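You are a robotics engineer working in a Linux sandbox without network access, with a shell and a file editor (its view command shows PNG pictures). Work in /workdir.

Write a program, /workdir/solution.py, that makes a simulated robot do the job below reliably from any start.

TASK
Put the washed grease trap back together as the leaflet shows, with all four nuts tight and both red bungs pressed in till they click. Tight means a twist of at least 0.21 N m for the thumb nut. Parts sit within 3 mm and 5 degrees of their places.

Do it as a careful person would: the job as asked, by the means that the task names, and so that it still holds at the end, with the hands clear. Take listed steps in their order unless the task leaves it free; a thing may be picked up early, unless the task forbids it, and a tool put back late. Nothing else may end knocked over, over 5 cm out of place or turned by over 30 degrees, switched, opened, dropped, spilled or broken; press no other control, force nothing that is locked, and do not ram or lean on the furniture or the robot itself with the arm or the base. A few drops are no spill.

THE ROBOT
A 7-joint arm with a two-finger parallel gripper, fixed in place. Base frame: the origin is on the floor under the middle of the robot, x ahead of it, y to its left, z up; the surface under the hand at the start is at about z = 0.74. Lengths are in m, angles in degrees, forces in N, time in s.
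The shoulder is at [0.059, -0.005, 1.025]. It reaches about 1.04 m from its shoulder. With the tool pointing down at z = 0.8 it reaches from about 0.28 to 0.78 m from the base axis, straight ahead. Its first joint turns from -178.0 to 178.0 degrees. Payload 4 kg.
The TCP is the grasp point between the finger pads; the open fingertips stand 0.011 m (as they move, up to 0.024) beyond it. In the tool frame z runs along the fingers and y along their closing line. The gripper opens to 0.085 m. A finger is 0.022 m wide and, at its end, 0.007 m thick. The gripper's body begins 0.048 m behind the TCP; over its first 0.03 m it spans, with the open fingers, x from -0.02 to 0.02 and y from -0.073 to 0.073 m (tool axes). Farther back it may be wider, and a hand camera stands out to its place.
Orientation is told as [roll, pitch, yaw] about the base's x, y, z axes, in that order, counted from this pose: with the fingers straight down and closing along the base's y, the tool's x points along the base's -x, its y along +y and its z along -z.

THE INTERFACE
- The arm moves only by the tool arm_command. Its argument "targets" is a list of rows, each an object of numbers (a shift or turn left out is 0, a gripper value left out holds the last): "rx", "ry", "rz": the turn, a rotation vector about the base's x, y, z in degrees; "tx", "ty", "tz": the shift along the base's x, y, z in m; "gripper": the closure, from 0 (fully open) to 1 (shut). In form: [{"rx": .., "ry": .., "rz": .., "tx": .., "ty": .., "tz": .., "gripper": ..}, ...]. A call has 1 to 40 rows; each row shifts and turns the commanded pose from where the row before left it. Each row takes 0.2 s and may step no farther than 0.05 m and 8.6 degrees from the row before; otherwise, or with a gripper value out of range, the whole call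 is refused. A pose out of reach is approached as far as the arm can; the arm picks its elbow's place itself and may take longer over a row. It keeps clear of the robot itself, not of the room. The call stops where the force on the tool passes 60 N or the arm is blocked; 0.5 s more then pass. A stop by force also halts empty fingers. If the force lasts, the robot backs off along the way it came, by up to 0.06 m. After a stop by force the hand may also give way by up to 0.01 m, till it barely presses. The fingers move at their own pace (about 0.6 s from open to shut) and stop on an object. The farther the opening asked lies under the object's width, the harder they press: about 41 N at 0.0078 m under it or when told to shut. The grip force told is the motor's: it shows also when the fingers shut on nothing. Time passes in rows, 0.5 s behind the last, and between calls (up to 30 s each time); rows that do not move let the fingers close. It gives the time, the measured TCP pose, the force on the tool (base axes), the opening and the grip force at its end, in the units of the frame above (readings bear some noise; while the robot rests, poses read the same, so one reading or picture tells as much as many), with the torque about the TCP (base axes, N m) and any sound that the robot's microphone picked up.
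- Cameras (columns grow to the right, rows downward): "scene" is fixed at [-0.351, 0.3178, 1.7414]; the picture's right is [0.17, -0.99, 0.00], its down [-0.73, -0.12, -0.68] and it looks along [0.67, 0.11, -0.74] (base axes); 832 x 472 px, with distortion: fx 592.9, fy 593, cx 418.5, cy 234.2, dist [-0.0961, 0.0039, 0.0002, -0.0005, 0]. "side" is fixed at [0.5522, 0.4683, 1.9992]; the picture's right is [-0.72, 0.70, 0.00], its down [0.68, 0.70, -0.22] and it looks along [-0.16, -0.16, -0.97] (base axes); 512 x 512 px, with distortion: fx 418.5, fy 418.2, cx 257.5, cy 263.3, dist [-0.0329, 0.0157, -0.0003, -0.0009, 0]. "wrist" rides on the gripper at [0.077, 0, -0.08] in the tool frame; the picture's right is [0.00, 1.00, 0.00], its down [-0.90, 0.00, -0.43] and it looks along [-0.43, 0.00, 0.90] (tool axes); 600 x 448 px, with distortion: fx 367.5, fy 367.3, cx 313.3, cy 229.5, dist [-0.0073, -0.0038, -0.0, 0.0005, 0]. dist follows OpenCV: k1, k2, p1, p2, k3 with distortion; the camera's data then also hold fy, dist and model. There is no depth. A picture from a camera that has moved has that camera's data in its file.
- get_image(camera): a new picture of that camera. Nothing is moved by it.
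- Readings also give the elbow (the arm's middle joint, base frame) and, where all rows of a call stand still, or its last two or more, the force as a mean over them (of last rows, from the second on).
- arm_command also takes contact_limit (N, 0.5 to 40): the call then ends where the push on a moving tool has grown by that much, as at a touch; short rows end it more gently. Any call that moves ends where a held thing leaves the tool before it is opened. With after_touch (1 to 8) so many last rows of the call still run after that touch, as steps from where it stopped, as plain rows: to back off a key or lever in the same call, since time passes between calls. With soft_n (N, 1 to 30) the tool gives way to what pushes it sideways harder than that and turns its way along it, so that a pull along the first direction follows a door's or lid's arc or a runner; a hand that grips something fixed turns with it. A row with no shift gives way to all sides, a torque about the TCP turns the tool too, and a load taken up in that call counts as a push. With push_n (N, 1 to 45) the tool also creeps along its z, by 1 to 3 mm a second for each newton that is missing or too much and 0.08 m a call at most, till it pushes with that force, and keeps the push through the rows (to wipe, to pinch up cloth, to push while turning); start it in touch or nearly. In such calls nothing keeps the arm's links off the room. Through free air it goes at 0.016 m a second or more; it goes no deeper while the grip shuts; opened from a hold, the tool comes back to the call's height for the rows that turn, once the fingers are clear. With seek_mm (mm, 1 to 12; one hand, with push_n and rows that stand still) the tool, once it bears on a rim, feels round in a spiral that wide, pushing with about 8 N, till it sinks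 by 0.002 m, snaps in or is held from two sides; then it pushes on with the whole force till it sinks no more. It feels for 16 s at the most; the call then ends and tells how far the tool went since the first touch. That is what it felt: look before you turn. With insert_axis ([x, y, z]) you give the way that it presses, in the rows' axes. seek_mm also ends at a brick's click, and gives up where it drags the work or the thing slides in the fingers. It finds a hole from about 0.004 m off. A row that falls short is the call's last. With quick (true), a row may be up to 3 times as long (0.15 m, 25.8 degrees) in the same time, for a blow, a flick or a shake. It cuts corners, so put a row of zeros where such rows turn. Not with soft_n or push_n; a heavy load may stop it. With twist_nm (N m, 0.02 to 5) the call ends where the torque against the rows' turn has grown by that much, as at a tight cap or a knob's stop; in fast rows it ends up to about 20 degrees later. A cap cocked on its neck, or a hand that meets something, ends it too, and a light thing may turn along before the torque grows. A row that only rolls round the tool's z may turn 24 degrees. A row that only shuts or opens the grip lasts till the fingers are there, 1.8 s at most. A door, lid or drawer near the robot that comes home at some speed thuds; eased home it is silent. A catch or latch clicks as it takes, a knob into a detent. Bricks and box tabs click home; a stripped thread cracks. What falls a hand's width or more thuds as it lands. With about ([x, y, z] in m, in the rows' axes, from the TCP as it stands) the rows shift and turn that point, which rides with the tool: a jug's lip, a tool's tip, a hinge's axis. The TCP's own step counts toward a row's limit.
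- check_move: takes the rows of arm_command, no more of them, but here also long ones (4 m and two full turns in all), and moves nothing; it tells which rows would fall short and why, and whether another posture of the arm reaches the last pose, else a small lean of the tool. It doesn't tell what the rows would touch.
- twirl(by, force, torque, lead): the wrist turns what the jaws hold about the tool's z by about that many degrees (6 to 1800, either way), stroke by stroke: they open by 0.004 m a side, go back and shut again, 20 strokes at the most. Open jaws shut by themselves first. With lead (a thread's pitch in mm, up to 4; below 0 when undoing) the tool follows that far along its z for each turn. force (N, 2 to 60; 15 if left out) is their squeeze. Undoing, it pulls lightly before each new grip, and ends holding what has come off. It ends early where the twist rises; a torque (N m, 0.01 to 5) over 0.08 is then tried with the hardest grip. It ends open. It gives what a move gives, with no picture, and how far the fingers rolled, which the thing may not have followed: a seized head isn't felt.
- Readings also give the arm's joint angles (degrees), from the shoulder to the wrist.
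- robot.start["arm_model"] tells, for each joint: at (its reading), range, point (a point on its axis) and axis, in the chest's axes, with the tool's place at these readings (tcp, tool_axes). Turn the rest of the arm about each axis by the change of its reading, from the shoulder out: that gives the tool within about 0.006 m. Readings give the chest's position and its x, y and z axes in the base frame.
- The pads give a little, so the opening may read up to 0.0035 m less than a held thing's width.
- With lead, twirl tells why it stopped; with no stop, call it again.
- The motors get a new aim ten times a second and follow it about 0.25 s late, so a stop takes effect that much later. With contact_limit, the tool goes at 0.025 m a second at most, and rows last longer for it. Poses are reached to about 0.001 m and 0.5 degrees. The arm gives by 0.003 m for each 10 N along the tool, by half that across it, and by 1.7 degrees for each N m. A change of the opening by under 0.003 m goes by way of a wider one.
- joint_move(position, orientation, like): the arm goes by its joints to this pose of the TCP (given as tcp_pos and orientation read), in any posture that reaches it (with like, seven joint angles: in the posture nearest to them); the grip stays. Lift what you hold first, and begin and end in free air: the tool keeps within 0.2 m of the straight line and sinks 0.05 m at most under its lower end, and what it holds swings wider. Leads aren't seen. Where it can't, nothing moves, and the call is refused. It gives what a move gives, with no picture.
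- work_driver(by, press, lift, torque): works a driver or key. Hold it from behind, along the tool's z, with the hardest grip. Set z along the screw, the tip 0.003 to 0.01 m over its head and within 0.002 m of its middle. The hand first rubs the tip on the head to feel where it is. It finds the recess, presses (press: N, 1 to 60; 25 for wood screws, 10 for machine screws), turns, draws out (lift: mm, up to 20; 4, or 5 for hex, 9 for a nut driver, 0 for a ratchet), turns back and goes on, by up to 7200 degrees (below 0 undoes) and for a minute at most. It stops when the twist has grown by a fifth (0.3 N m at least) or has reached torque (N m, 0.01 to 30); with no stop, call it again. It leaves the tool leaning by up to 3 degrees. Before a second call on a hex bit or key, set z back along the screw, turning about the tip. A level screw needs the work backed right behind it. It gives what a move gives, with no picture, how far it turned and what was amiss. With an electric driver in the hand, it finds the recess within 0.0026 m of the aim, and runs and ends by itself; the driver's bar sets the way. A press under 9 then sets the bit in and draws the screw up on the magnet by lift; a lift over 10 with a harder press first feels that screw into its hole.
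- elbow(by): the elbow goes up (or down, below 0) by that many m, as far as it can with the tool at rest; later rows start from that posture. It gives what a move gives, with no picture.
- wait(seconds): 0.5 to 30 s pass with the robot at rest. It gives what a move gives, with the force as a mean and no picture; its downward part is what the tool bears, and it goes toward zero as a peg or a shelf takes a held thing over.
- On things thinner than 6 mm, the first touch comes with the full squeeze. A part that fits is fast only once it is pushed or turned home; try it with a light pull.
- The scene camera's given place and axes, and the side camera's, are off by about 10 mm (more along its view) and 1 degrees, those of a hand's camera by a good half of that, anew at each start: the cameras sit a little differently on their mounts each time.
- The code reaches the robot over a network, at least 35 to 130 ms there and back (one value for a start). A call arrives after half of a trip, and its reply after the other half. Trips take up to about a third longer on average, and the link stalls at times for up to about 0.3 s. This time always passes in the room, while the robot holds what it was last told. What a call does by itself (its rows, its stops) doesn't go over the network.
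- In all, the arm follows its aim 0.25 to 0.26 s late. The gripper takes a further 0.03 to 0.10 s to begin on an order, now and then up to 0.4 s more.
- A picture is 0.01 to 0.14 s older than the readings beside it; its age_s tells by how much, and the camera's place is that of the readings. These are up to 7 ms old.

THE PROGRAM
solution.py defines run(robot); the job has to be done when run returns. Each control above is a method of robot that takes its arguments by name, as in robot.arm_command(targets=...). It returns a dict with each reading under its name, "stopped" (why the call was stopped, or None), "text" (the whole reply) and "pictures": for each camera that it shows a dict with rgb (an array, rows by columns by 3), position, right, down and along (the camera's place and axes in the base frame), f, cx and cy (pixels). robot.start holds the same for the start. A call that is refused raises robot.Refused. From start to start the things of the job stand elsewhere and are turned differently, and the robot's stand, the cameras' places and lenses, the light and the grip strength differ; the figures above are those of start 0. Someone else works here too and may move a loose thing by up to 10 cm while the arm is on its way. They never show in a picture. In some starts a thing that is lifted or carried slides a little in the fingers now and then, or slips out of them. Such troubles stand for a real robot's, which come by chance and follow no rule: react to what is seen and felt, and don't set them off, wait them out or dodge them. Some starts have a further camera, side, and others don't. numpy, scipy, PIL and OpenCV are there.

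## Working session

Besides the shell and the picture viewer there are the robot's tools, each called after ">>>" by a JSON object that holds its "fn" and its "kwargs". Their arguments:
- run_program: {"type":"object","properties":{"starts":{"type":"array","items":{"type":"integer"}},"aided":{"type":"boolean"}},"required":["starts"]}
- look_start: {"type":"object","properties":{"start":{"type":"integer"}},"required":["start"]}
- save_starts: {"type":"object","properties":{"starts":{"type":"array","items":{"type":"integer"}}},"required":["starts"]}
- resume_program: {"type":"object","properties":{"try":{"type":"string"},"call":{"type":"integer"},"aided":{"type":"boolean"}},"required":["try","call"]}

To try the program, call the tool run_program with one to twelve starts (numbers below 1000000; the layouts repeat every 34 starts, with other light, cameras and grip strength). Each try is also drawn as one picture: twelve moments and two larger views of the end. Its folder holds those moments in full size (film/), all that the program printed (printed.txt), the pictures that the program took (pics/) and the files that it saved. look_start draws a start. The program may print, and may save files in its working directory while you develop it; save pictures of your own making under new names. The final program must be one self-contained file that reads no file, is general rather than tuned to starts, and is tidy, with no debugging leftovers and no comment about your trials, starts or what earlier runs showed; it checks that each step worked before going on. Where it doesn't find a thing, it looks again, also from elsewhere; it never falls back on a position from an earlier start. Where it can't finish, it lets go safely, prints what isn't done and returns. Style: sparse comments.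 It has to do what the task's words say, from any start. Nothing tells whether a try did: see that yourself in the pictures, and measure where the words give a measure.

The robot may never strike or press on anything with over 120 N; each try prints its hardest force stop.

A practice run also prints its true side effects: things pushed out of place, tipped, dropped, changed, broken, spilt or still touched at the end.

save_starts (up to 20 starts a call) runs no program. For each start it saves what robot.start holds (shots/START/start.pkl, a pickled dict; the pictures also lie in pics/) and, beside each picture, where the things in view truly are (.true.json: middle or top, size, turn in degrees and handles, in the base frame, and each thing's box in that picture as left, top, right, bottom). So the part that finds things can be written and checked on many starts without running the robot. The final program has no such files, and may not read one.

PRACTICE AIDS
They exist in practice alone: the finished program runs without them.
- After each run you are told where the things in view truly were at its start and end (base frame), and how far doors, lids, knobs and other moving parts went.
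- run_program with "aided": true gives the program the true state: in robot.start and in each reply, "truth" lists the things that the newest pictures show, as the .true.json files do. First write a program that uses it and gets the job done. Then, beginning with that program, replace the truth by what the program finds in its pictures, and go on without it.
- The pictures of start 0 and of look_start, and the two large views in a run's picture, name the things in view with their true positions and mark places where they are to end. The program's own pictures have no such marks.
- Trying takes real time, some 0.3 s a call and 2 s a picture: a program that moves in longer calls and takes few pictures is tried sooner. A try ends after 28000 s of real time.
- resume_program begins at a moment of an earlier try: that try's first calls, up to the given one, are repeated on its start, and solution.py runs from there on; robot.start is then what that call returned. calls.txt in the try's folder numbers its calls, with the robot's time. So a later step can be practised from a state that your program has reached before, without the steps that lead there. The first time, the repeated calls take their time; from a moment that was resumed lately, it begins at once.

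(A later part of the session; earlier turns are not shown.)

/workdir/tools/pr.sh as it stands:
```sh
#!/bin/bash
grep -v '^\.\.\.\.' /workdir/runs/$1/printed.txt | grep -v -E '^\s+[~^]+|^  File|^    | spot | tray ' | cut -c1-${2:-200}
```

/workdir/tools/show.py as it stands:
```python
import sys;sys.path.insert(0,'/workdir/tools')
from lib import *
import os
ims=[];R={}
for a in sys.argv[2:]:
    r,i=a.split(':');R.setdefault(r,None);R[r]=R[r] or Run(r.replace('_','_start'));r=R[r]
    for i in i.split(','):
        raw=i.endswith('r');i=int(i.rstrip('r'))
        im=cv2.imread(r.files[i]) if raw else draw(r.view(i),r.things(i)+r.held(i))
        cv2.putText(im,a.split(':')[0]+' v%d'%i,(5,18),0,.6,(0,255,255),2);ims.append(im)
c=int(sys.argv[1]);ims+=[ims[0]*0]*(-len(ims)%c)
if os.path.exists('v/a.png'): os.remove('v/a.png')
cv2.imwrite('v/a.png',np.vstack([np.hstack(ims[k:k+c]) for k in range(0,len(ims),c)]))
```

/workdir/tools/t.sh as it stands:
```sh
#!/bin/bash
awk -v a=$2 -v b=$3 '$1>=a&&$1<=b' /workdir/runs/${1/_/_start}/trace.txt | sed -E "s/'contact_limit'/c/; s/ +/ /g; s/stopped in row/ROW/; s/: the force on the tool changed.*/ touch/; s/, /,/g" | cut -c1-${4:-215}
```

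```bash
cd /workdir; cat src/e_scene.py
```

```text
# ---------------------------------------------------------------- what stands where

PARTS = {LID: 1, BASKET: 1, ORANGE: 1, BLUE: 1, BLACK: 1, BELL: 1, CARTRIDGE: 1, STANDPIPE: 1, BUNG: 2, NUT: 4, COLLAR: 4}
SIGHT = unit(np.array([-0.33, 0, 0.94]))
FAIR, SURE = 0.52, 0.62
UPRIGHT, FLAT, ANYHOW = (0,), (0, 90, 180), (0, 25, 55, 90, 125, 155, 180)


class Scene:
    def __init__(self, arm):
        self.arm = arm
        self.bench = self.tank = self.last_view = None
        self.fixtures, self.loose, self.mounted = [], [], []

    def things(self, *but):
        known = [self.tank, *self.fixtures, *self.loose, *self.mounted]
        return [thing for thing in known if thing and thing not in but]

    def screens(self):
        return [thing for thing in self.things() if thing.spans()[1].max() > TABLE + 0.08]

    def top(self):
        return next((thing for thing in self.mounted if thing.shape is LID), self.tank)

    def look(self):
        self.last_view = self.arm.look()
        return self.last_view

    # ------------------------------------------------------------ getting about

    def routes(self, goal):
        start = self.arm.aim
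        yield [start, goal]
        for detour, rise in itertools.product((False, True), (0.03, 0.06, 0.1, 0.15, 0.2, 0.26, 0.33, 0.4)):
            level = min(start[2, 3], goal[2, 3]) + rise
            ends = [self.arm.drawn_in(raised(pose, max(0.0, level - pose[2, 3]))) for pose in (start, goal)]
            if detour:
                hub = shift([*apply(self.bench.pose, X * 0.15)[:2], level])
                ends.insert(1, hub @ tool_axes(heading(hub[:3, 3] - self.arm.shoulder) + 180))
            yield [start, *ends, goal]

    def route(self, goal, gap):
        """The first way that keeps well clear of everything, or else the clearest that does not touch."""
        balls = np.vstack([hand_balls(gap), hand_balls(self.arm.gap), self.arm.load])
        best, most = None, 5 * MM
        for corners in self.routes(goal):
            path = [pose for a, b in zip(corners, corners[1:]) if not np.allclose(a, b)
                    for pose in (*self.arm.blend(a, b), b)] or [goal]
            bend = self.arm.posture(np.array(path))[1]
            if bend.min() > 8 and bend.max() < 114:
                between = [shift((b[:3, 3] - a[:3, 3]) / 2) @ a for a, b in zip([self.arm.aim, *path], path)]
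                room = clearance([self.arm.aim, *between, *path], balls, self.things())
                if room.min() >= min(0.016, room[0], room[-1]) - 2 * MM:
                    return path
                if room.min() > most:
                    best, most = path, room.min()
        return best

    def travel(self, goal, gap=None):
        arm = self.arm
        arm.raise_elbow()
        for attempt in range(3):
            path = self.route(arm.leaned(goal), arm.gap if gap is None else gap)
            if path is None:
                raise Failed("there is no clear way")
            stop = arm.follow(path, gap, rest=2)
            if not stop:
                return
            if attempt or "force" not in stop:
                arm.unwind()
        raise Failed(f"the arm was stopped ({stop})")

    # ------------------------------------------------------------ choosing views

    def viewpoint(self, target, distance, yaw, tilt):
        mount = inverse(self.last_view.tool) @ self.last_view.pose
        return shift(target) @ tool_axes(yaw, tilt) @ shift(-SIGHT * distance - mount[:3, 3])

    def sightings(self, tool, points, screens):
        """Which points the camera would see from a tool pose, and from which directions."""
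        view = self.last_view
        eye = (tool @ inverse(view.tool) @ view.pose)[:3, 3]
        seen = view.shows(apply(view.tool @ inverse(tool), points), ())
        for thing in screens:
            if seen.any():
                seen[seen] = ~thing.hides(points[seen], eye)
        return seen * ramp(norm(eye - points), 0.75, 0.3) * unit(eye - points)[:, 2], unit(eye - points)

    def explore(self, points, views, distance=0.3):
        """Adds the view that shows most of the points that the views so far show poorly."""
        screens = self.screens()
        past = [self.sightings(view.tool, points, screens) for view in views]
        need = np.prod([np.ones(len(points))] + [1 - 0.75 * worth for worth, _ in past], axis=0)
        targets, left = [need @ points / need.sum()], need.copy()
        for _ in range(4 if np.ptp(points, axis=0).max() > 0.1 else 0):
            targets.append(points[left.argmax()])
            left *= ramp(norm(points - targets[-1]), 0.05, 0.2)
        poses = np.array([self.viewpoint(target, distance + back, yaw, tilt) for target in targets
                          for back, yaw, tilt in grid((0, 0.1), range(0, 360, 30), (-45, -25, -5, 15))])
        poses = poses[self.arm.strain(poses) < 2.5]
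        if len(poses):
            poses = poses[clearance(poses, np.vstack([hand_balls(WIDE), self.arm.load]), self.things()) > 0.02]

        def gain(pose):
            worth, sight = self.sightings(pose, points, screens)
            for old_worth, old_sight in past:
                worth = worth * np.where(old_worth > 0, ramp(norm(sight - old_sight), -0.05, 0.35), 1)
            return worth @ need * (1 - norm(turn_between(self.arm.aim, pose)) / 600)

        for pose in sorted((pose for pose in poses if pose[2, 3] > TABLE + 0.15), key=gain, reverse=True)[:6]:
            try:
                self.travel(pose, None if len(self.arm.load) else WIDE)
            except Failed:
                continue
            views.append(self.look())
            return

    # ------------------------------------------------------------ the first survey

    def table_bearing(self):
        """Where the green trays lie, as seen from the shoulder."""
        view = View(self.arm.robot.start["pictures"]["scene"], Camera(), self.arm.pose, self.arm.gap)
        rgb = view.rgb + 4
        green = (rgb[..., 1] > 1.15 * np.maximum(rgb[..., 0], rgb[..., 2])) & (rgb[..., 1] > 45)
        rows, columns = np.nonzero(cv2.erode(green.astype(np.uint8), np.ones((3, 3))))
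        rays = np.c_[columns, rows, np.ones(len(rows))] @ (view.pose[:3, :3] @ np.linalg.inv(view.lens)).T
        spots = view.pose[:3, 3] + rays * (TABLE - view.pose[2, 3]) / rays[:, 2:] - self.arm.shoulder
        spots = spots[norm(spots) < 1.1]
        if len(spots) < 200:
            return heading(self.arm.pose[:3, 3] - self.arm.shoulder)
        return np.percentile(heading(spots.T), [3, 97]).mean()

    def overview(self, bearing):
        stops = [(-30, 60), (0, 60), (30, 60), (30, 300), (0, 300), (-30, 300)]
        self.arm.follow([raised(self.arm.aim, max(0.0, 1.15 - self.arm.aim[2, 3]))], WIDE)
        views = []
        for side, yaw in stops[::-1 if self.arm.reading["joint angles"][6] > 0 else 1]:
            self.travel(stand(*self.arm.shoulder[:2], 1.19, bearing + side) @ shift(X * 0.42) @ tool_axes(yaw))
            views.append(self.look())
        return views

    def circle_tank(self):
        target, views = apply(self.tank.pose, Z * RIM * MM), []
        stops = [(315, 10), (215, -40), (180, -45), (145, -40), (45, 10)]
        for yaw, tilt in stops[::1 if self.arm.reading["joint angles"][6] > 0 else -1]:
            yaw += heading(target - self.arm.shoulder)
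            poses = [self.viewpoint(target, 0.33, yaw, tilt + more) for more in sorted(range(-24, 25, 4), key=abs)]
            pose = next((pose for pose in poses if self.arm.strain(pose) < 2.5), poses[0])
            self.travel(self.arm.drawn_in(raised(pose, max(0.0, 1.05 - pose[2, 3]))), WIDE)
            views.append(self.look())
        return views

    def find_tank(self, sweep):
        tanks = [Thing(TANK, pose) for pose in sweep.best(TANK, np.eye(4), 3)]
        tanks = [tank for tank in tanks if colour_share(tank, sweep.views) > 0.3]
        if not tanks:
            raise Failed("the tank is not to be seen")
        return tanks[0]

    def gauge(self, views):
        """Settles the camera's seat, the tank's pose and which end of the tank is which."""
        camera, trials = self.arm.camera, []
        for slide in (0, -0.028, 0.028):
            camera.offset = np.eye(4)
            trials.append((*calibrate(Thing(TANK, self.tank.pose @ shift(X * slide)), views), camera.offset))
        self.tank, score, camera.offset = max(trials, key=second)
        for view in views:
            view.mask_fingers()
        ends = [support(Thing(FITTINGS, self.tank.pose @ turn(Z * yaw)), views, [self.tank]) for yaw in (0, 180)]
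        log("gauge", score, ends, self.tank.place, camera.offset[:3, 3] / MM)  #DBG
        self.tank.pose = self.tank.pose @ turn(Z * 180 * np.argmax(ends))
        return score > 0.55 and max(ends) > 0.4

    def find_leaflet(self, views):
        sweep, found = Sweep(views, self.bench.pose @ shift(X * 0.62), (0.2, 0.45), 2 * MM, 2), []
        for height in LEAFLET_RULES[1:]:
            rule = apply(LEAFLET_LEAN, X * height * MM)
            for pose in sweep.best(RULE, shift(Z * rule[2]), 2, range(-30, 31)):
                face = Sweep(views, pose @ shift(-rule) @ LEAFLET_LEAN, (0.3, 0.4), 2 * MM, 2)
                found += face.find(LEAFLET, [np.eye(4)], [self.tank], 1, [0])
        log("leaflet", [score for _, score in found])  #DBG
        return [thing for thing, _ in sorted(found, key=second, reverse=True)[:1]]

    def find_trays(self, views):
        """Finds the three trays: the best candidates, one of each size, that do not overlap."""
        sweep = Sweep(views, self.bench.pose @ shift(X * 0.3), (0.36, 0.66), 2 * MM, 2, self.things(self.bench))
        found = [[[]] + [[pair] for pair in sweep.find(shape, [np.eye(4)], self.things(), 6) if pair[1] > 0.3]
                 for shape in TRAYS]

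        def worth(pairs):
            apart = all(norm(a.place - b.place) > 0.15 for (a, _), (b, _) in itertools.combinations(pairs, 2))
            return apart * sum(score for _, score in pairs)

        for tray, score in max((sum(choice, []) for choice in itertools.product(*found)), key=worth):
            log("tray", TRAYS.index(tray.shape), tray.place, score)  #DBG
            self.fixtures.append(Thing(tray.shape, raised(tray.pose, self.tank.place[2] - tray.place[2])))

    def survey(self):
        bearing = self.arm.facing = self.table_bearing()
        views = self.overview(bearing)
        self.arm.camera.balance(views)
        for _ in range(3):
            for view in views:
                view.mask_fingers(25)
            sweep = Sweep(views, stand(0, 0, TABLE, bearing) @ shift(X * 0.5), (0.55, 0.85), 2.5 * MM, 2)
            benches = [fit(Thing(BENCH, pose), views, freedom(pose[:3, 3], (10, 10, 0), Z), reaches=(16, 10, 6))
                       for pose in sweep.best(BENCH, np.eye(4), 3, range(-25, 26))]
            if not benches:
                raise Failed("the table is not to be seen")
            self.bench, self.tank = benches[0][0], self.find_tank(sweep)
            self.fixtures = [self.bench]
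            views += self.circle_tank()
            for view in views:
                view.mask_fingers(25)
            if self.gauge(views):
                break
        else:
            raise Failed("the tank could not be measured")
        benches = [fit(bench, views, freedom(bench.place, (10, 10, 0), Z), [self.tank], (10, 5, 3)) for bench, _ in benches]
        self.bench.pose = max(benches, key=second)[0].pose
        log("bench", [score for _, score in benches], self.bench.place, heading(self.bench.pose[:, 0]))  #DBG
        self.arm.facing = heading(self.bench.pose[:, 0])
        self.fixtures += self.find_leaflet(views)
        self.take_stock(PARTS, views, UPRIGHT)
        self.find_trays(views)

    # ------------------------------------------------------------ finding the parts

    def trays(self):
        return [thing for thing in self.fixtures if thing.shape in TRAYS]

    def floors(self):
        """What loose parts may lie on, and how high that is over the table."""
        inside = RIM + 3 if self.top().shape is LID else 7
        return [(self.top(), inside * MM), *((tray, 4 * MM) for tray in self.trays())]

    def floor_under(self, point):
        table = self.tank.place[2]
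        return table + max([0] + [height for thing, height in self.floors() if table + height < point[2]
                                  and thing.distance(np.r_[point[:2], table + height - 1.5 * MM]) < 0])

    def missing(self, shape):
        return PARTS[shape] - sum(thing.shape is shape for thing in self.loose + self.mounted)

    def spot_parts(self, shapes, views, patch, half, angles, least=FAIR, perches=(), hunches=()):
        """Notes the missing parts that the views show, tipped by one of the angles, on a floor or a perch."""
        heights = {0, *(height for _, height in self.floors())}

        def footing(thing):
            if angles is UPRIGHT or thing.shape.period:
                return 1.0
            floors = [self.floor_under(thing.middle), *(perch[2] for perch in perches if norm(perch - thing.place) < 0.01)]
            flat = abs(wrap(slant(thing.pose), 90)) < 6
            return ramp(np.abs(np.subtract(floors, thing.bottom)).min(), 5 * MM, 1.3 * MM) * (1.0 if flat else 0.9)

        for big in (True, False):
            sweep = Sweep(views, patch, half, 2 * MM, 2) if big else Sweep(views, patch, half, screens=self.screens())
            for shape in (shape for shape in shapes if bool(shape.period) == big and self.missing(shape)):
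                if big or angles is UPRIGHT:
                    rests = [shift(Z * floor * MM) for floor in ((16, 10) if shape is LID else (4,) if big else (0, 4))]
                else:
                    rests = [raised(resting(shape, angle), height) for angle in angles for height in heights
                             if angle <= 90 or shape not in (STANDPIPE, COLLAR)]
                rests += [shift(Z * (perch[2] - TABLE)) for perch in perches]
                for thing, score in sweep.find(shape, rests, self.things(), self.missing(shape), None, footing, hunches):
                    log("spot", shape.name, thing.middle, slant(thing.pose), score, thing)  #DBG
                    if score > least:
                        self.loose.append(thing)

    def take_stock(self, shapes, views, angles):
        """Looks over the whole table, into ever more corners, until no part of these shapes is missing."""
        cells = apply(self.bench.pose, grid(np.arange(0.01, 0.62, 0.03), np.arange(-0.57, 0.58, 0.03), [0.012]))
        cells = cells[norm(cells - self.arm.shoulder) < 0.98]
        for thing in self.things(*self.trays()):
            cells = cells[thing.distance(cells) > 0.008]
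        for _ in range(14):
            if views:
                self.spot_parts(shapes, views, self.bench.pose @ shift(X * 0.32), (0.38, 0.66), angles)
            if not any(map(self.missing, shapes)):
                return
            self.explore(cells, views)

    def find_again(self, thing, perches=()):
        """Forgets where a part was and looks for it, first near by."""
        log("find again", thing.shape.name)  #DBG
        self.loose = [other for other in self.loose if other is not thing]
        shape, patch, views = thing.shape, shift([*thing.middle[:2], TABLE]), []
        cells = apply(patch, np.vstack([circle(3) * 0.01, circle(8) * 0.04, circle(8) * 0.1]))
        cells[:, 2] = [self.floor_under(cell + Z) + 0.015 for cell in cells]
        lost, half = self.missing(shape), [0.15 + shape.extent] * 2
        for count in range(6):
            self.explore(cells, views, 0.24 + shape.extent / 2)
            if len(views) > 1:
                self.review(views)
                angles, least = FLAT if count < 3 else ANYHOW, SURE if count < 4 else FAIR
                self.spot_parts([shape], views, patch, half, angles, least, perches, [thing.pose])
                self.spot_parts([other for other in PARTS if other is not shape], views, patch, (0.3, 0.3), UPRIGHT, SURE)
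                if self.missing(shape) < lost:
                    return
        self.take_stock([shape], views, FLAT)

    def track_trays(self, views, reaches):
        for tray in self.trays():
            others = self.things(tray)
            seen, score = fit(tray, views, freedom(tray.place, (3, 3, 0), Z), others, reaches)
            if score > max(0.5, support(tray, views, others) + 0.03):
                log("tray moved", (seen.place - tray.place) / MM, score)  #DBG
                tray.pose = seen.pose

    def review(self, views):
        """Brings the trays and the small loose parts up to date, forgetting those that are plainly gone."""
        for reaches in ((40, 24, 12, 6, 3), (8, 4, 3)):
            self.track_trays(views, reaches)
        for thing in list(self.loose):
            near = [view for view in views if norm(view.pose[:3, 3] - thing.middle) < 0.45]
            if not thing.shape.period and len(sights_of(thing, near, self.things(thing))) > 1:
                seen, score = fit(thing, near, freedom(thing.place, (3, 3, 0)), self.things(thing), (8, 4))
                thing.pose = seen.pose
                if score < 0.33:
                    log("NOTE gone", thing.shape.name, thing.place, score)  #DBG
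                    self.loose.remove(thing)

    def refine(self, thing, views):
        """The thing as the views show it, standing on what is under it, or None if it is no longer there."""
        others, level = self.things(thing), np.delete(leeway(thing), 2, axis=1)
        seen, _ = fit(thing, views, leeway(thing) if thing.shape.period else level, others, (8, 4))
        drop = seen.bottom - self.floor_under(seen.middle)
        if thing.shape is not LID and abs(drop) < 3 * MM:
            seen, _ = fit(Thing(seen.shape, raised(seen.pose, -drop)), views, level, others)
        score = support(seen, views[-1:], others) * (0.4 + 0.6 * colour_share(seen, views, others, 0.8))
        log("refine", thing.shape.name, (seen.place - thing.place) / MM, slant(seen.pose), score, seen)  #DBG
        return seen if score > (0.4 if len(views) == 1 else 0.3) else None

    def confirm(self, thing, views, needed=1):
        """Whether a part sits at its pose, as judged from at least so many views."""
        for _ in range(4):
            seen, score = fit(thing, views, leeway(thing, 0.4), self.things())
            score *= 0.4 + 0.6 * colour_share(seen, views, self.things(), 0.8)
            log("CHECK", thing.shape.name, (seen.place - thing.place) / MM, slant(seen.pose), score, seen)  #DBG
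            if len(views) >= needed and score > 0.4 and norm(seen.place - thing.place) < 2.8 * MM and slant(seen.pose) < 4:
                return True
            self.explore(apply(thing.pose, thing.shape.edges[::4, :3]), views, 0.2 + thing.shape.extent)
        return False

    def move_tank(self, change):
        for thing in (self.tank, *self.mounted):
            thing.pose = change @ thing.pose

    def track_tank(self, views, screens=(), reaches=(8, 4, 3)):
        """Follows the tank if the views show that it has shifted; false if they do not show it where it was."""
        top = self.top()
        others = [*self.things(top), *screens]
        seen, score = fit(top, views, freedom(top.place, (2, 2, 0), (0, 0, 0.7)), others, reaches)
        change = seen.pose @ inverse(top.pose)
        studs = apply(self.tank.pose, np.c_[STUDS, np.zeros(4)] * MM)
        moved = norm(apply(change, studs) - studs).max()
        log("track", (seen.place - top.place)[:2] / MM, moved / MM, score, support(top, views, others))  #DBG
        if score > 0.45 and moved > 1.3 * MM and score > support(top, views, others) + 0.04:
            self.move_tank(change)
        return score > 0.45

    def find_tank_again(self):
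        top, views = self.top(), []
        rim = apply(self.tank.pose, grid((-0.2, 0, 0.2), (-0.1, 0.1), [RIM * MM]))
        for count in range(6):
            self.explore(rim, views, 0.33)
            if count and views:
                sweep = Sweep(views, top.pose, (0.33, 0.3), 2 * MM, 2)
                fits = [fit(Thing(top.shape, pose), views, freedom(pose[:3, 3], (4, 4, 0), 2 * Z), (), (8, 4, 3))
                        for pose in [top.pose, *sweep.best(top.shape, np.eye(4), 3, range(-60, 61, 2))]]
                seen, score = max(fits, key=second)
                log("tank again", (seen.place - top.place) / MM, [pair[1] for pair in fits])  #DBG
                if score > 0.64 - 0.04 * count:
                    return self.move_tank(seen.pose @ inverse(top.pose))
        raise Failed("the tank is not to be seen")
```

```bash
cd /workdir; for s in 78 90; do echo "#### $s"; tools/pr.sh 024_start$s 170 | awk '/===== bung/{p=1} p' | head -60; done
```

```text
#### 78
713 v120 1498s ===== bung
713 v120 1498s chosen 7.38 tilt -16 [2.14 0.377 34] 49.3 [0.19 0.576 0.752] 0.000
715 v121 1504s refine bung [1.08 0.022 -1.42] 0.000 0.568 <?>
717 v122 1507s refine bung [-0.26 -0.492 0.000] 0.000 0.426 <?>
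719 v123 1509s refine bung [0.035 0.048 0.000] 0.000 0.258 <?>
720 v123 1511s find again bung
724 v125 1516s chosen 6.41 tilt -16 [-0.532 -0.634 34] 49.3 [0.191 0.575 0.751] 0.000
726 v126 1527s refine bung [0.025 0.013 0.136] 0.000 0.563 <?>
728 v127 1529s refine bung [-0.505 -0.381 0.000] 0.000 0.484 <?>
730 v128 1532s refine bung [-0.044 -0.099 0.000] 0.000 0.338 <?>
733 v129 1534s grip 31.1 27 16 <?>
737 v130 1541s in hand [0.020 0.095 -0.867] 0.091 0.521 0.69 <?>
737 v130 1541s SLID <?>
737 v130 1541s track [0.024 -0.347] 0.732 0.597 0.593
737 v130 1541s mark [-0.248 -0.529 0.000] 0.599
740 v130 1546s seated 1.84 [1.4 0.8 0.4] <?>
745 v130 1556s pressed  [2.91 0.325 2.12]
751 v130 1565s pressed  [-0.093 0.725 2.12]
753 v131 1567s track [-0.134 -0.084] 0.6 0.611 0.592
753 v131 1567s NOT CONFIRMED
753 v131 1567s find again bung
761 v135 1593s NOTE fault the hand cannot get at it None
761 v135 1593s NOTE fault the hand cannot get at it None
761 v135 1593s NOTE fault the hand cannot get at it None
761 v135 1593s NOTE fault the hand cannot get at it None
761 v135 1593s NOTE fault the hand cannot get at it None
Not done (bung: the hand cannot get at it). Still to fit: bung, bung.
762 v135 1624s END left 2 real 1.93e+03 cpu 203
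#### 90
797 v132 1471s ===== bung
797 v132 1471s chosen 5.88 tilt -16 [-0.656 3.72 36.5] 49.3 [0.259 0.433 0.755] 0.000
799 v133 1479s refine bung [-0.232 -0.489 -0.099] 0.000 0.673 <?>
801 v134 1481s refine bung [-0.138 0.144 0.000] 0.000 0.68 <?>
803 v135 1484s refine bung [-0.033 -0.037 0.000] 0.000 0.635 <?>
805 v136 1484s grip 31.3 24.6 28 <?>
809 v137 1493s in hand [-0.080 0.152 -0.023] 0.099 0.672 0.672 <?>
809 v137 1493s track [-1.12 0.168] 1.65 0.771 0.327
809 v137 1493s mark [0.118 0.041 0.000] 0.68
812 v137 1498s seated 5.3 [0.2 1.1 -0.1] <?>
818 v137 1506s pressed  [1.75 1.63 1.06]
823 v137 1514s pressed  [0.354 1.23 1.16]
825 v138 1515s track [-0.522 0.566] 1.35 0.715 0.599
825 v138 1515s NOT CONFIRMED
825 v138 1515s find again bung
829 v140 1521s NOTE fault the hand cannot get at it None
829 v140 1521s NOTE fault the hand cannot get at it None
829 v140 1521s NOTE fault the hand cannot get at it None
829 v140 1521s NOTE fault the hand cannot get at it None
829 v140 1521s NOTE fault the hand cannot get at it None
Not done (bung: the hand cannot get at it). Still to fit: bung, bung.
830 v140 1541s END left 2 real 1.73e+03 cpu 76.9
```

```bash
cd /workdir; tools/t.sh 024_78 733 755; echo; tools/t.sh 024_90 805 826; for s in 68 69 71 76 79 86 94; do echo "#### $s"; tools/pr.sh 024_start$s 170 | awk '/===== bung/{p=1} p' | grep -E 'seated|pressed|!!'; done
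```

```text
734 1535.6 n1 {c: 9} p[0.1893,0.5737,0.7857] miss[-0.4 -0.7 -0.5] [-0. 0.1 -0.1] F[-0.2 -0.7 -0.1] T[0.01,0.0,0.02] g31.1/27 j[ 83 46 3 92 13 29 -42] 
735 1537.1 n3 p[0.1912,0.575,0.8265] miss[1.5 0.6 0.3] [-0.1 -0. -0.2] F[-0.1 0. -0.2] T[0.0,0.02,-0.01] g31.1/27 j[ 82 42 2 90 12 35 -41] 
736 1541.0 n16 p[0.4035,0.6268,0.9227] miss[-0.2 -2.8 -0.6] [-0.1 0.1 -0.1] F[0.32 0.15 0.1 ] T[-0.02,0.02,-0.01] g31.1/27 j[ 49 56 -23 45 10 69 35] 
738 1543.7 n4 {c: 4} p[0.4,0.655,0.9027] miss[ 0.4 -0.8 -0.5] [-0. 0.1 -0.1] F[ 0.36 0.27 -0.26] T[0.0,0.0,0.0] g31.1/27 j[ 52 61 -22 38 11 70 34] 
739 1544.9 n3 {c: 4} p[0.3996,0.6562,0.9024] miss[-0. 0.4 -0.8] [-0. 0.2 -0. ] F[ 0.38 0.19 -0.01] T[0.02,-0.01,0.02] g31.1/26 j[ 52 61 -22 38 11 71 34] 
740 1546.3 n2 {c: 4} p[0.3995,0.658,0.895] miss[-0.1 2.2 4.8] [ 0.3 0. -0. ] F[1.4 0.8 0.4] T[0.03,0.0,-0.03] g31.1/27 j[ 52 61 -22 39 11 69 34] ROW 2 touch
741 1547.7 n1 p[0.3995,0.658,0.895] miss[-0.1 2.1 -0. ] [0.3 0. 0. ] F[ 0.05 -0.09 -0.16] T[0.0,-0.03,-0.01] g36.6/0 j[ 52 61 -22 39 11 69 34] 
742 1549.6 n5 p[0.4001,0.6576,0.9357] miss[0.5 1.7 0.7] [0.3 0. 0. ] F[ 0.02 -0.03 -0.2 ] T[0.02,0.01,0.01] g36.6/0 j[ 53 60 -22 34 10 75 34] 
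743 1552.0 n9 p[0.4009,0.6609,0.9312] miss[-0.1 1.3 0.7] [-0. 0.1 -0.1] F[ 0.2 -0.15 -0.03] T[-0.04,0.0,-0.02] g0.1/24 j[ 60 56 -11 41 11 68 -7] 
744 1553.7 n3 {c: 4} p[0.401,0.6598,0.9152] miss[ 0. 0.2 -0.3] [-0. 0.1 -0.1] F[ 0.23 0.15 -0.4 ] T[0.02,0.0,0.01] g0.1/24 j[ 60 56 -11 43 11 66 -7] 
745 1555.6 n2 {c: 25} p[0.4039,0.6599,0.9076] miss[ 2.9 0.3 18.1] [ 0.8 -0.7 -0.3] F[-1. -7. 20.6] T[-0.24,0.07,-0.01] g0.1/23 j[ 59 56 -10 45 11 62 -8] 
746 1557.2 n5 p[0.4006,0.6592,0.9286] miss[-0.4 -0.4 -0.9] [ 0.1 0. -0.1] F[-0.01 -0.1 0.34] T[0.04,-0.01,0.03] g0.1/24 j[ 60 56 -10 42 11 67 -7] 
747 1558.7 n4 p[0.4004,0.6607,0.9305] miss[-0.6 1.1 0. ] [ 0.1 0. -0.1] F[-0.08 0.03 0.01] T[0.03,-0.01,0.02] g0.1/24 j[ 60 56 -10 41 11 68 -7] 
748 1560.3 n3 {c: 4} p[0.4016,0.6591,0.9158] miss[ 0.6 -0.5 0.3] [ 0.1 0. -0.1] F[-0.05 0.32 0.15] T[-0.03,0.04,-0.01] g0.1/24 j[ 59 56 -10 44 11 65 -7] 
749 1561.6 n3 {c: 4} p[0.4016,0.6591,0.9159] miss[ 0.6 -0.5 0.4] [ 0.1 0. -0.1] F[-0.05 -0.16 -0.14] T[0.02,-0.02,-0.01] g0.1/24 j[ 59 56 -10 44 11 65 -7] 
750 1562.9 n3 {c: 4} p[0.4006,0.6597,0.9146] miss[-0.4 0.1 -0.9] [ 0.1 0. -0.1] F[-0.33 -0.13 0.12] T[0.03,0.0,-0.02] g0.1/25 j[ 60 56 -10 44 11 65 -8] 
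751 1564.7 n2 {c: 40} p[0.4009,0.6603,0.9076] miss[-0.1 0.7 18.1] [ 0.9 -0.3 -0.1] F[-3.1 -3.8 20.2] T[-0.16,0.11,0.0] g0.1/23 j[ 59 56 -10 46 11 62 -8] 
752 1566.6 n6 p[0.4001,0.66,0.9584] miss[-0.9 0.4 -1.1] [ 0.1 0. -0.1] F[-0.03 0.22 0.55] T[-0.01,0.01,0.0] g0.1/24 j[ 60 55 -10 38 10 72 -7] 
754 1569.6 n10 p[0.2644,0.6008,1.0003] miss[-1.8 0.6 -0.7] [-0. -0.3 0.1] F[-0.16 -0.15 0.22] T[0.02,-0.02,0.03] g84.9/0 j[ 69 31 -8 80 15 46 -23] 

806 1485.6 n1 {c: 9} p[0.2558,0.4352,0.7929] miss[-0.5 0.8 -0.1] [-0. -0.1 -0.1] F[ 0.2 1.7 -0.1] T[0.02,0.02,-0.04] g31.3/25 j[ 81 44 9 95 12 47 -118] 
807 1486.8 n3 p[0.2556,0.4354,0.8331] miss[-0.7 1. 0.1] [-0. -0.1 -0.1] F[-0.3 0.7 -0.6] T[0.01,0.03,-0.03] g31.3/25 j[ 81 40 9 93 12 53 -117] 
808 1493.0 n28 p[0.5127,0.5951,0.9249] miss[ 0.9 0.6 -1.4] [-0.1 0.1 -0.2] F[-0.11 -0.19 -0.3 ] T[0.03,0.0,0.0] g31.3/25 j[ 50 57 -12 40 13 68 -11] 
810 1495.3 n3 {c: 4} p[0.5233,0.608,0.9056] miss[-0.1 -0.8 0.3] [ 0. -0. 0.1] F[-0.07 0.35 -0.67] T[-0.02,-0.01,0.0] g31.3/25 j[ 50 61 -12 35 13 69 -10] 
811 1496.4 n3 {c: 4} p[0.5235,0.6089,0.9054] miss[0.1 0.1 0.1] [ 0. -0. 0.1] F[-0.16 0.09 -0.35] T[0.03,-0.01,-0.01] g31.3/25 j[ 50 61 -12 34 13 69 -10] 
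812 1497.6 n2 {c: 4} p[0.5236,0.6087,0.9006] miss[ 0.2 -0.1 8.3] [ 0. -0. 0.1] F[ 0.2 1.1 -0.1] T[0.0,0.0,-0.01] g31.3/25 j[ 50 61 -12 35 13 69 -10] ROW 2 touch
813 1498.5 n1 p[0.5236,0.6087,0.9006] miss[ 0.1 -0.2 -0. ] [ 0. -0. 0.1] F[ 0.01 0.25 -0.03] T[0.01,0.01,0.02] g36.6/0 j[ 50 61 -12 35 13 69 -10] 
814 1500.2 n5 p[0.5239,0.6097,0.941] miss[0.4 0.8 0.4] [ 0. -0. 0.1] F[-0.12 -0.14 0.43] T[0.01,0.02,-0.02] g36.6/0 j[ 51 61 -12 28 12 76 -9] 
815 1501.8 n5 p[0.5259,0.6106,0.9312] miss[ 0.7 -0.2 0.3] [ 0.1 0.1 -0.1] F[-0.01 0.15 -0.36] T[-0.02,-0.01,0.01] g0.2/24 j[ 48 54 -14 49 16 55 -11] 
816 1503.3 n3 {c: 4} p[0.5252,0.6099,0.9149] miss[-0. -0.9 -1. ] [ 0.1 0.1 -0.1] F[0.15 0.02 0. ] T[0.0,0.0,0.01] g0.2/24 j[ 48 54 -14 51 16 52 -11] 
817 1504.5 n3 {c: 4} p[0.5253,0.6109,0.9159] miss[ 0.1 0.1 -0. ] [ 0.1 0.1 -0.1] F[ 0.29 -0.05 -0.23] T[0.03,0.02,-0.02] g0.2/24 j[ 48 54 -14 50 16 53 -11] 
818 1506.3 n2 {c: 25} p[0.527,0.6124,0.907] miss[ 1.8 1.6 17.1] [ 1. -0.6 -0. ] F[-1. -0.7 15.3] T[-0.03,0.04,0.01] g0.2/20 j[ 48 54 -14 52 17 50 -12] 
819 1507.8 n5 p[0.5249,0.6114,0.9306] miss[-0.3 0.6 0.7] [ 0.1 0.1 -0.1] F[-0.11 0.09 0.45] T[-0.04,-0.01,0.01] g0.2/24 j[ 48 54 -14 49 16 55 -11] 
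820 1509.2 n4 p[0.525,0.6112,0.9316] miss[-0.2 0.4 0.7] [ 0.1 0.1 -0.1] F[0.22 0.02 0.14] T[0.01,0.03,-0.01] g0.2/24 j[ 48 54 -14 49 16 55 -11] 
821 1510.7 n3 {c: 4} p[0.5258,0.6105,0.9153] miss[ 0.6 -0.3 -0.6] [ 0.1 0.1 -0.1] F[ 0.19 -0.1 0.22] T[-0.01,-0.01,0.01] g0.2/24 j[ 48 54 -14 51 16 53 -11] 
822 1511.9 n3 {c: 4} p[0.5251,0.6106,0.9166] miss[-0.1 -0.2 0.7] [ 0.1 0.1 -0.1] F[ 0.06 -0.26 0.01] T[0.0,0.01,-0.01] g0.2/24 j[ 48 54 -14 51 16 53 -11] 
823 1513.7 n2 {c: 40} p[0.5256,0.612,0.9071] miss[ 0.4 1.2 17.2] [ 0.6 -0.6 0.5] F[-3.5 -4. 16.5] T[-0.11,0.06,-0.03] g0.2/20 j[ 48 54 -14 52 16 50 -11] 
824 1515.4 n6 p[0.5255,0.6115,0.9598] miss[ 0.3 0.7 -0.1] [-0.1 -0.1 0.5] F[-0.04 -0.17 0.14] T[0.03,0.04,-0.02] g0.2/24 j[ 48 53 -14 45 15 59 -9] 
826 1518.0 n9 p[0.5155,0.5021,1.0247] miss[ 0.1 -0.5 0.1] [-0.2 -0.1 0.5] F[-0.23 -0.53 0.73] T[0.04,-0.03,0.0] g85.3/0 j[ 47 56 -11 22 11 98 -20] 
#### 68
633 v129 1321s seated 4.4 [0.8 1.1 -3.4] <?>
638 v129 1330s !! heard: snap  [-3.7 -0.8 19] 0.000
638 v129 1330s pressed heard: snap [0.194 0.293 -1.99]
654 v135 1353s seated 4.3 [1 0.8 -1.5] <?>
661 v135 1364s !! heard: snap  [-4.7 -5.2 19.6] 0.000
661 v135 1364s pressed heard: snap [0.338 0.119 -1.99]
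#### 69
633 v122 1305s seated 4.3 [-0.1 -0.6 -4.2] <?>
638 v122 1313s !! heard: snap stopped in row 2: the force on the tool changed by as much as was asked; the commanded pose now lies on the row's line, as far along as the 
638 v122 1313s pressed heard: snap [0.514 -0.365 -2.24]
656 v128 1339s seated 4.3 [1.9 -0.1 -2.5] <?>
663 v128 1350s !! heard: snap  [-3.8 -0.7 20.4] 0.000
663 v128 1350s pressed heard: snap [-0.187 0.598 -2.74]
#### 71
700 v130 1336s !! heard: thud stopped in row 20: the held thing left the tool; the commanded pose is now the measured one [-0.7 -0.3 -0.3] 22.5
725 v137 1378s seated 4.22 [-1.2 1 -0.9] <?>
731 v137 1388s !! heard: snap  [-3.1 -6.3 21.1] 0.1
731 v137 1388s pressed heard: snap [0.199 0.124 -2.57]
752 v143 1421s seated 5 [0.2 0.000 -0.8] <?>
757 v143 1431s !! heard: snap  [-5 -5.4 17.1] 0.000
757 v143 1431s pressed heard: snap [0.246 0.383 -2.27]
#### 76
664 v122 1317s seated 5.1 [0.2 0.5 -1.2] <?>
670 v122 1327s !! heard: snap  [-5.8 -1 17] 0.000
670 v122 1327s pressed heard: snap [-0.159 -0.189 -2.31]
691 v128 1357s seated 4.8 [0.8 -0.5 -0.2] <?>
696 v128 1366s !! heard: snap  [-5.5 2.6 17.6] 0.000
696 v128 1366s pressed heard: snap [0.557 0.011 -2.41]
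#### 79
721 v142 1574s seated 3.1 [0.7 -0.2 0.2] <?>
727 v142 1584s !! heard: snap stopped in row 2: the force on the tool changed by as much as was asked; the commanded pose now lies on the row's line, as far along as the 
727 v142 1584s pressed heard: snap [-2.45 -1.95 -2]
745 v148 1609s seated 4.69 [-0.3 -0.8 -2.1] <?>
752 v148 1620s !! heard: snap stopped in row 2: the force on the tool changed by as much as was asked; the commanded pose now lies on the row's line, as far along as the 
752 v148 1620s pressed heard: snap [0.624 -0.486 -2.2]
#### 86
846 v144 1587s seated 5.3 [-0.2 0.2 -1.4] <?>
853 v144 1598s !! heard: snap  [-3.8 -5.1 19] 0.1
853 v144 1598s pressed heard: snap [-0.415 0.402 -2.71]
874 v150 1633s seated 4.39 [-0.2 -0.1 -0.8] <?>
883 v150 1650s !! heard: snap  [-2.5 -4 14.6] 0.000
883 v150 1650s pressed heard: snap [-0.096 1.47 -2.43]
#### 94
832 v138 1599s seated 4.91 [0.4 -0.8 0.000] <?>
838 v138 1610s pressed  [2.56 0.241 0.638]
839 v138 1611s !! heard: snap  [0.090 0.080 0.21] 0.000
842 v138 1616s pressed heard: snap [-0.444 0.241 -2.16]
861 v145 1645s seated 5.1 [0.5 -0.4 -1] <?>
866 v145 1654s !! heard: snap  [-6.2 1.7 17.2] 0.1
866 v145 1654s pressed heard: snap [-0.49 0.152 -2.57]
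```

```bash
cd /workdir; python3 tools/show.py 3 024_78:130,131,133 024_90:137,138,140; ls runs/024_start78 | head -20
```

```text
calls.txt
film
film.png
log.pkl
pics
printed.txt
solution.py
trace.txt
```

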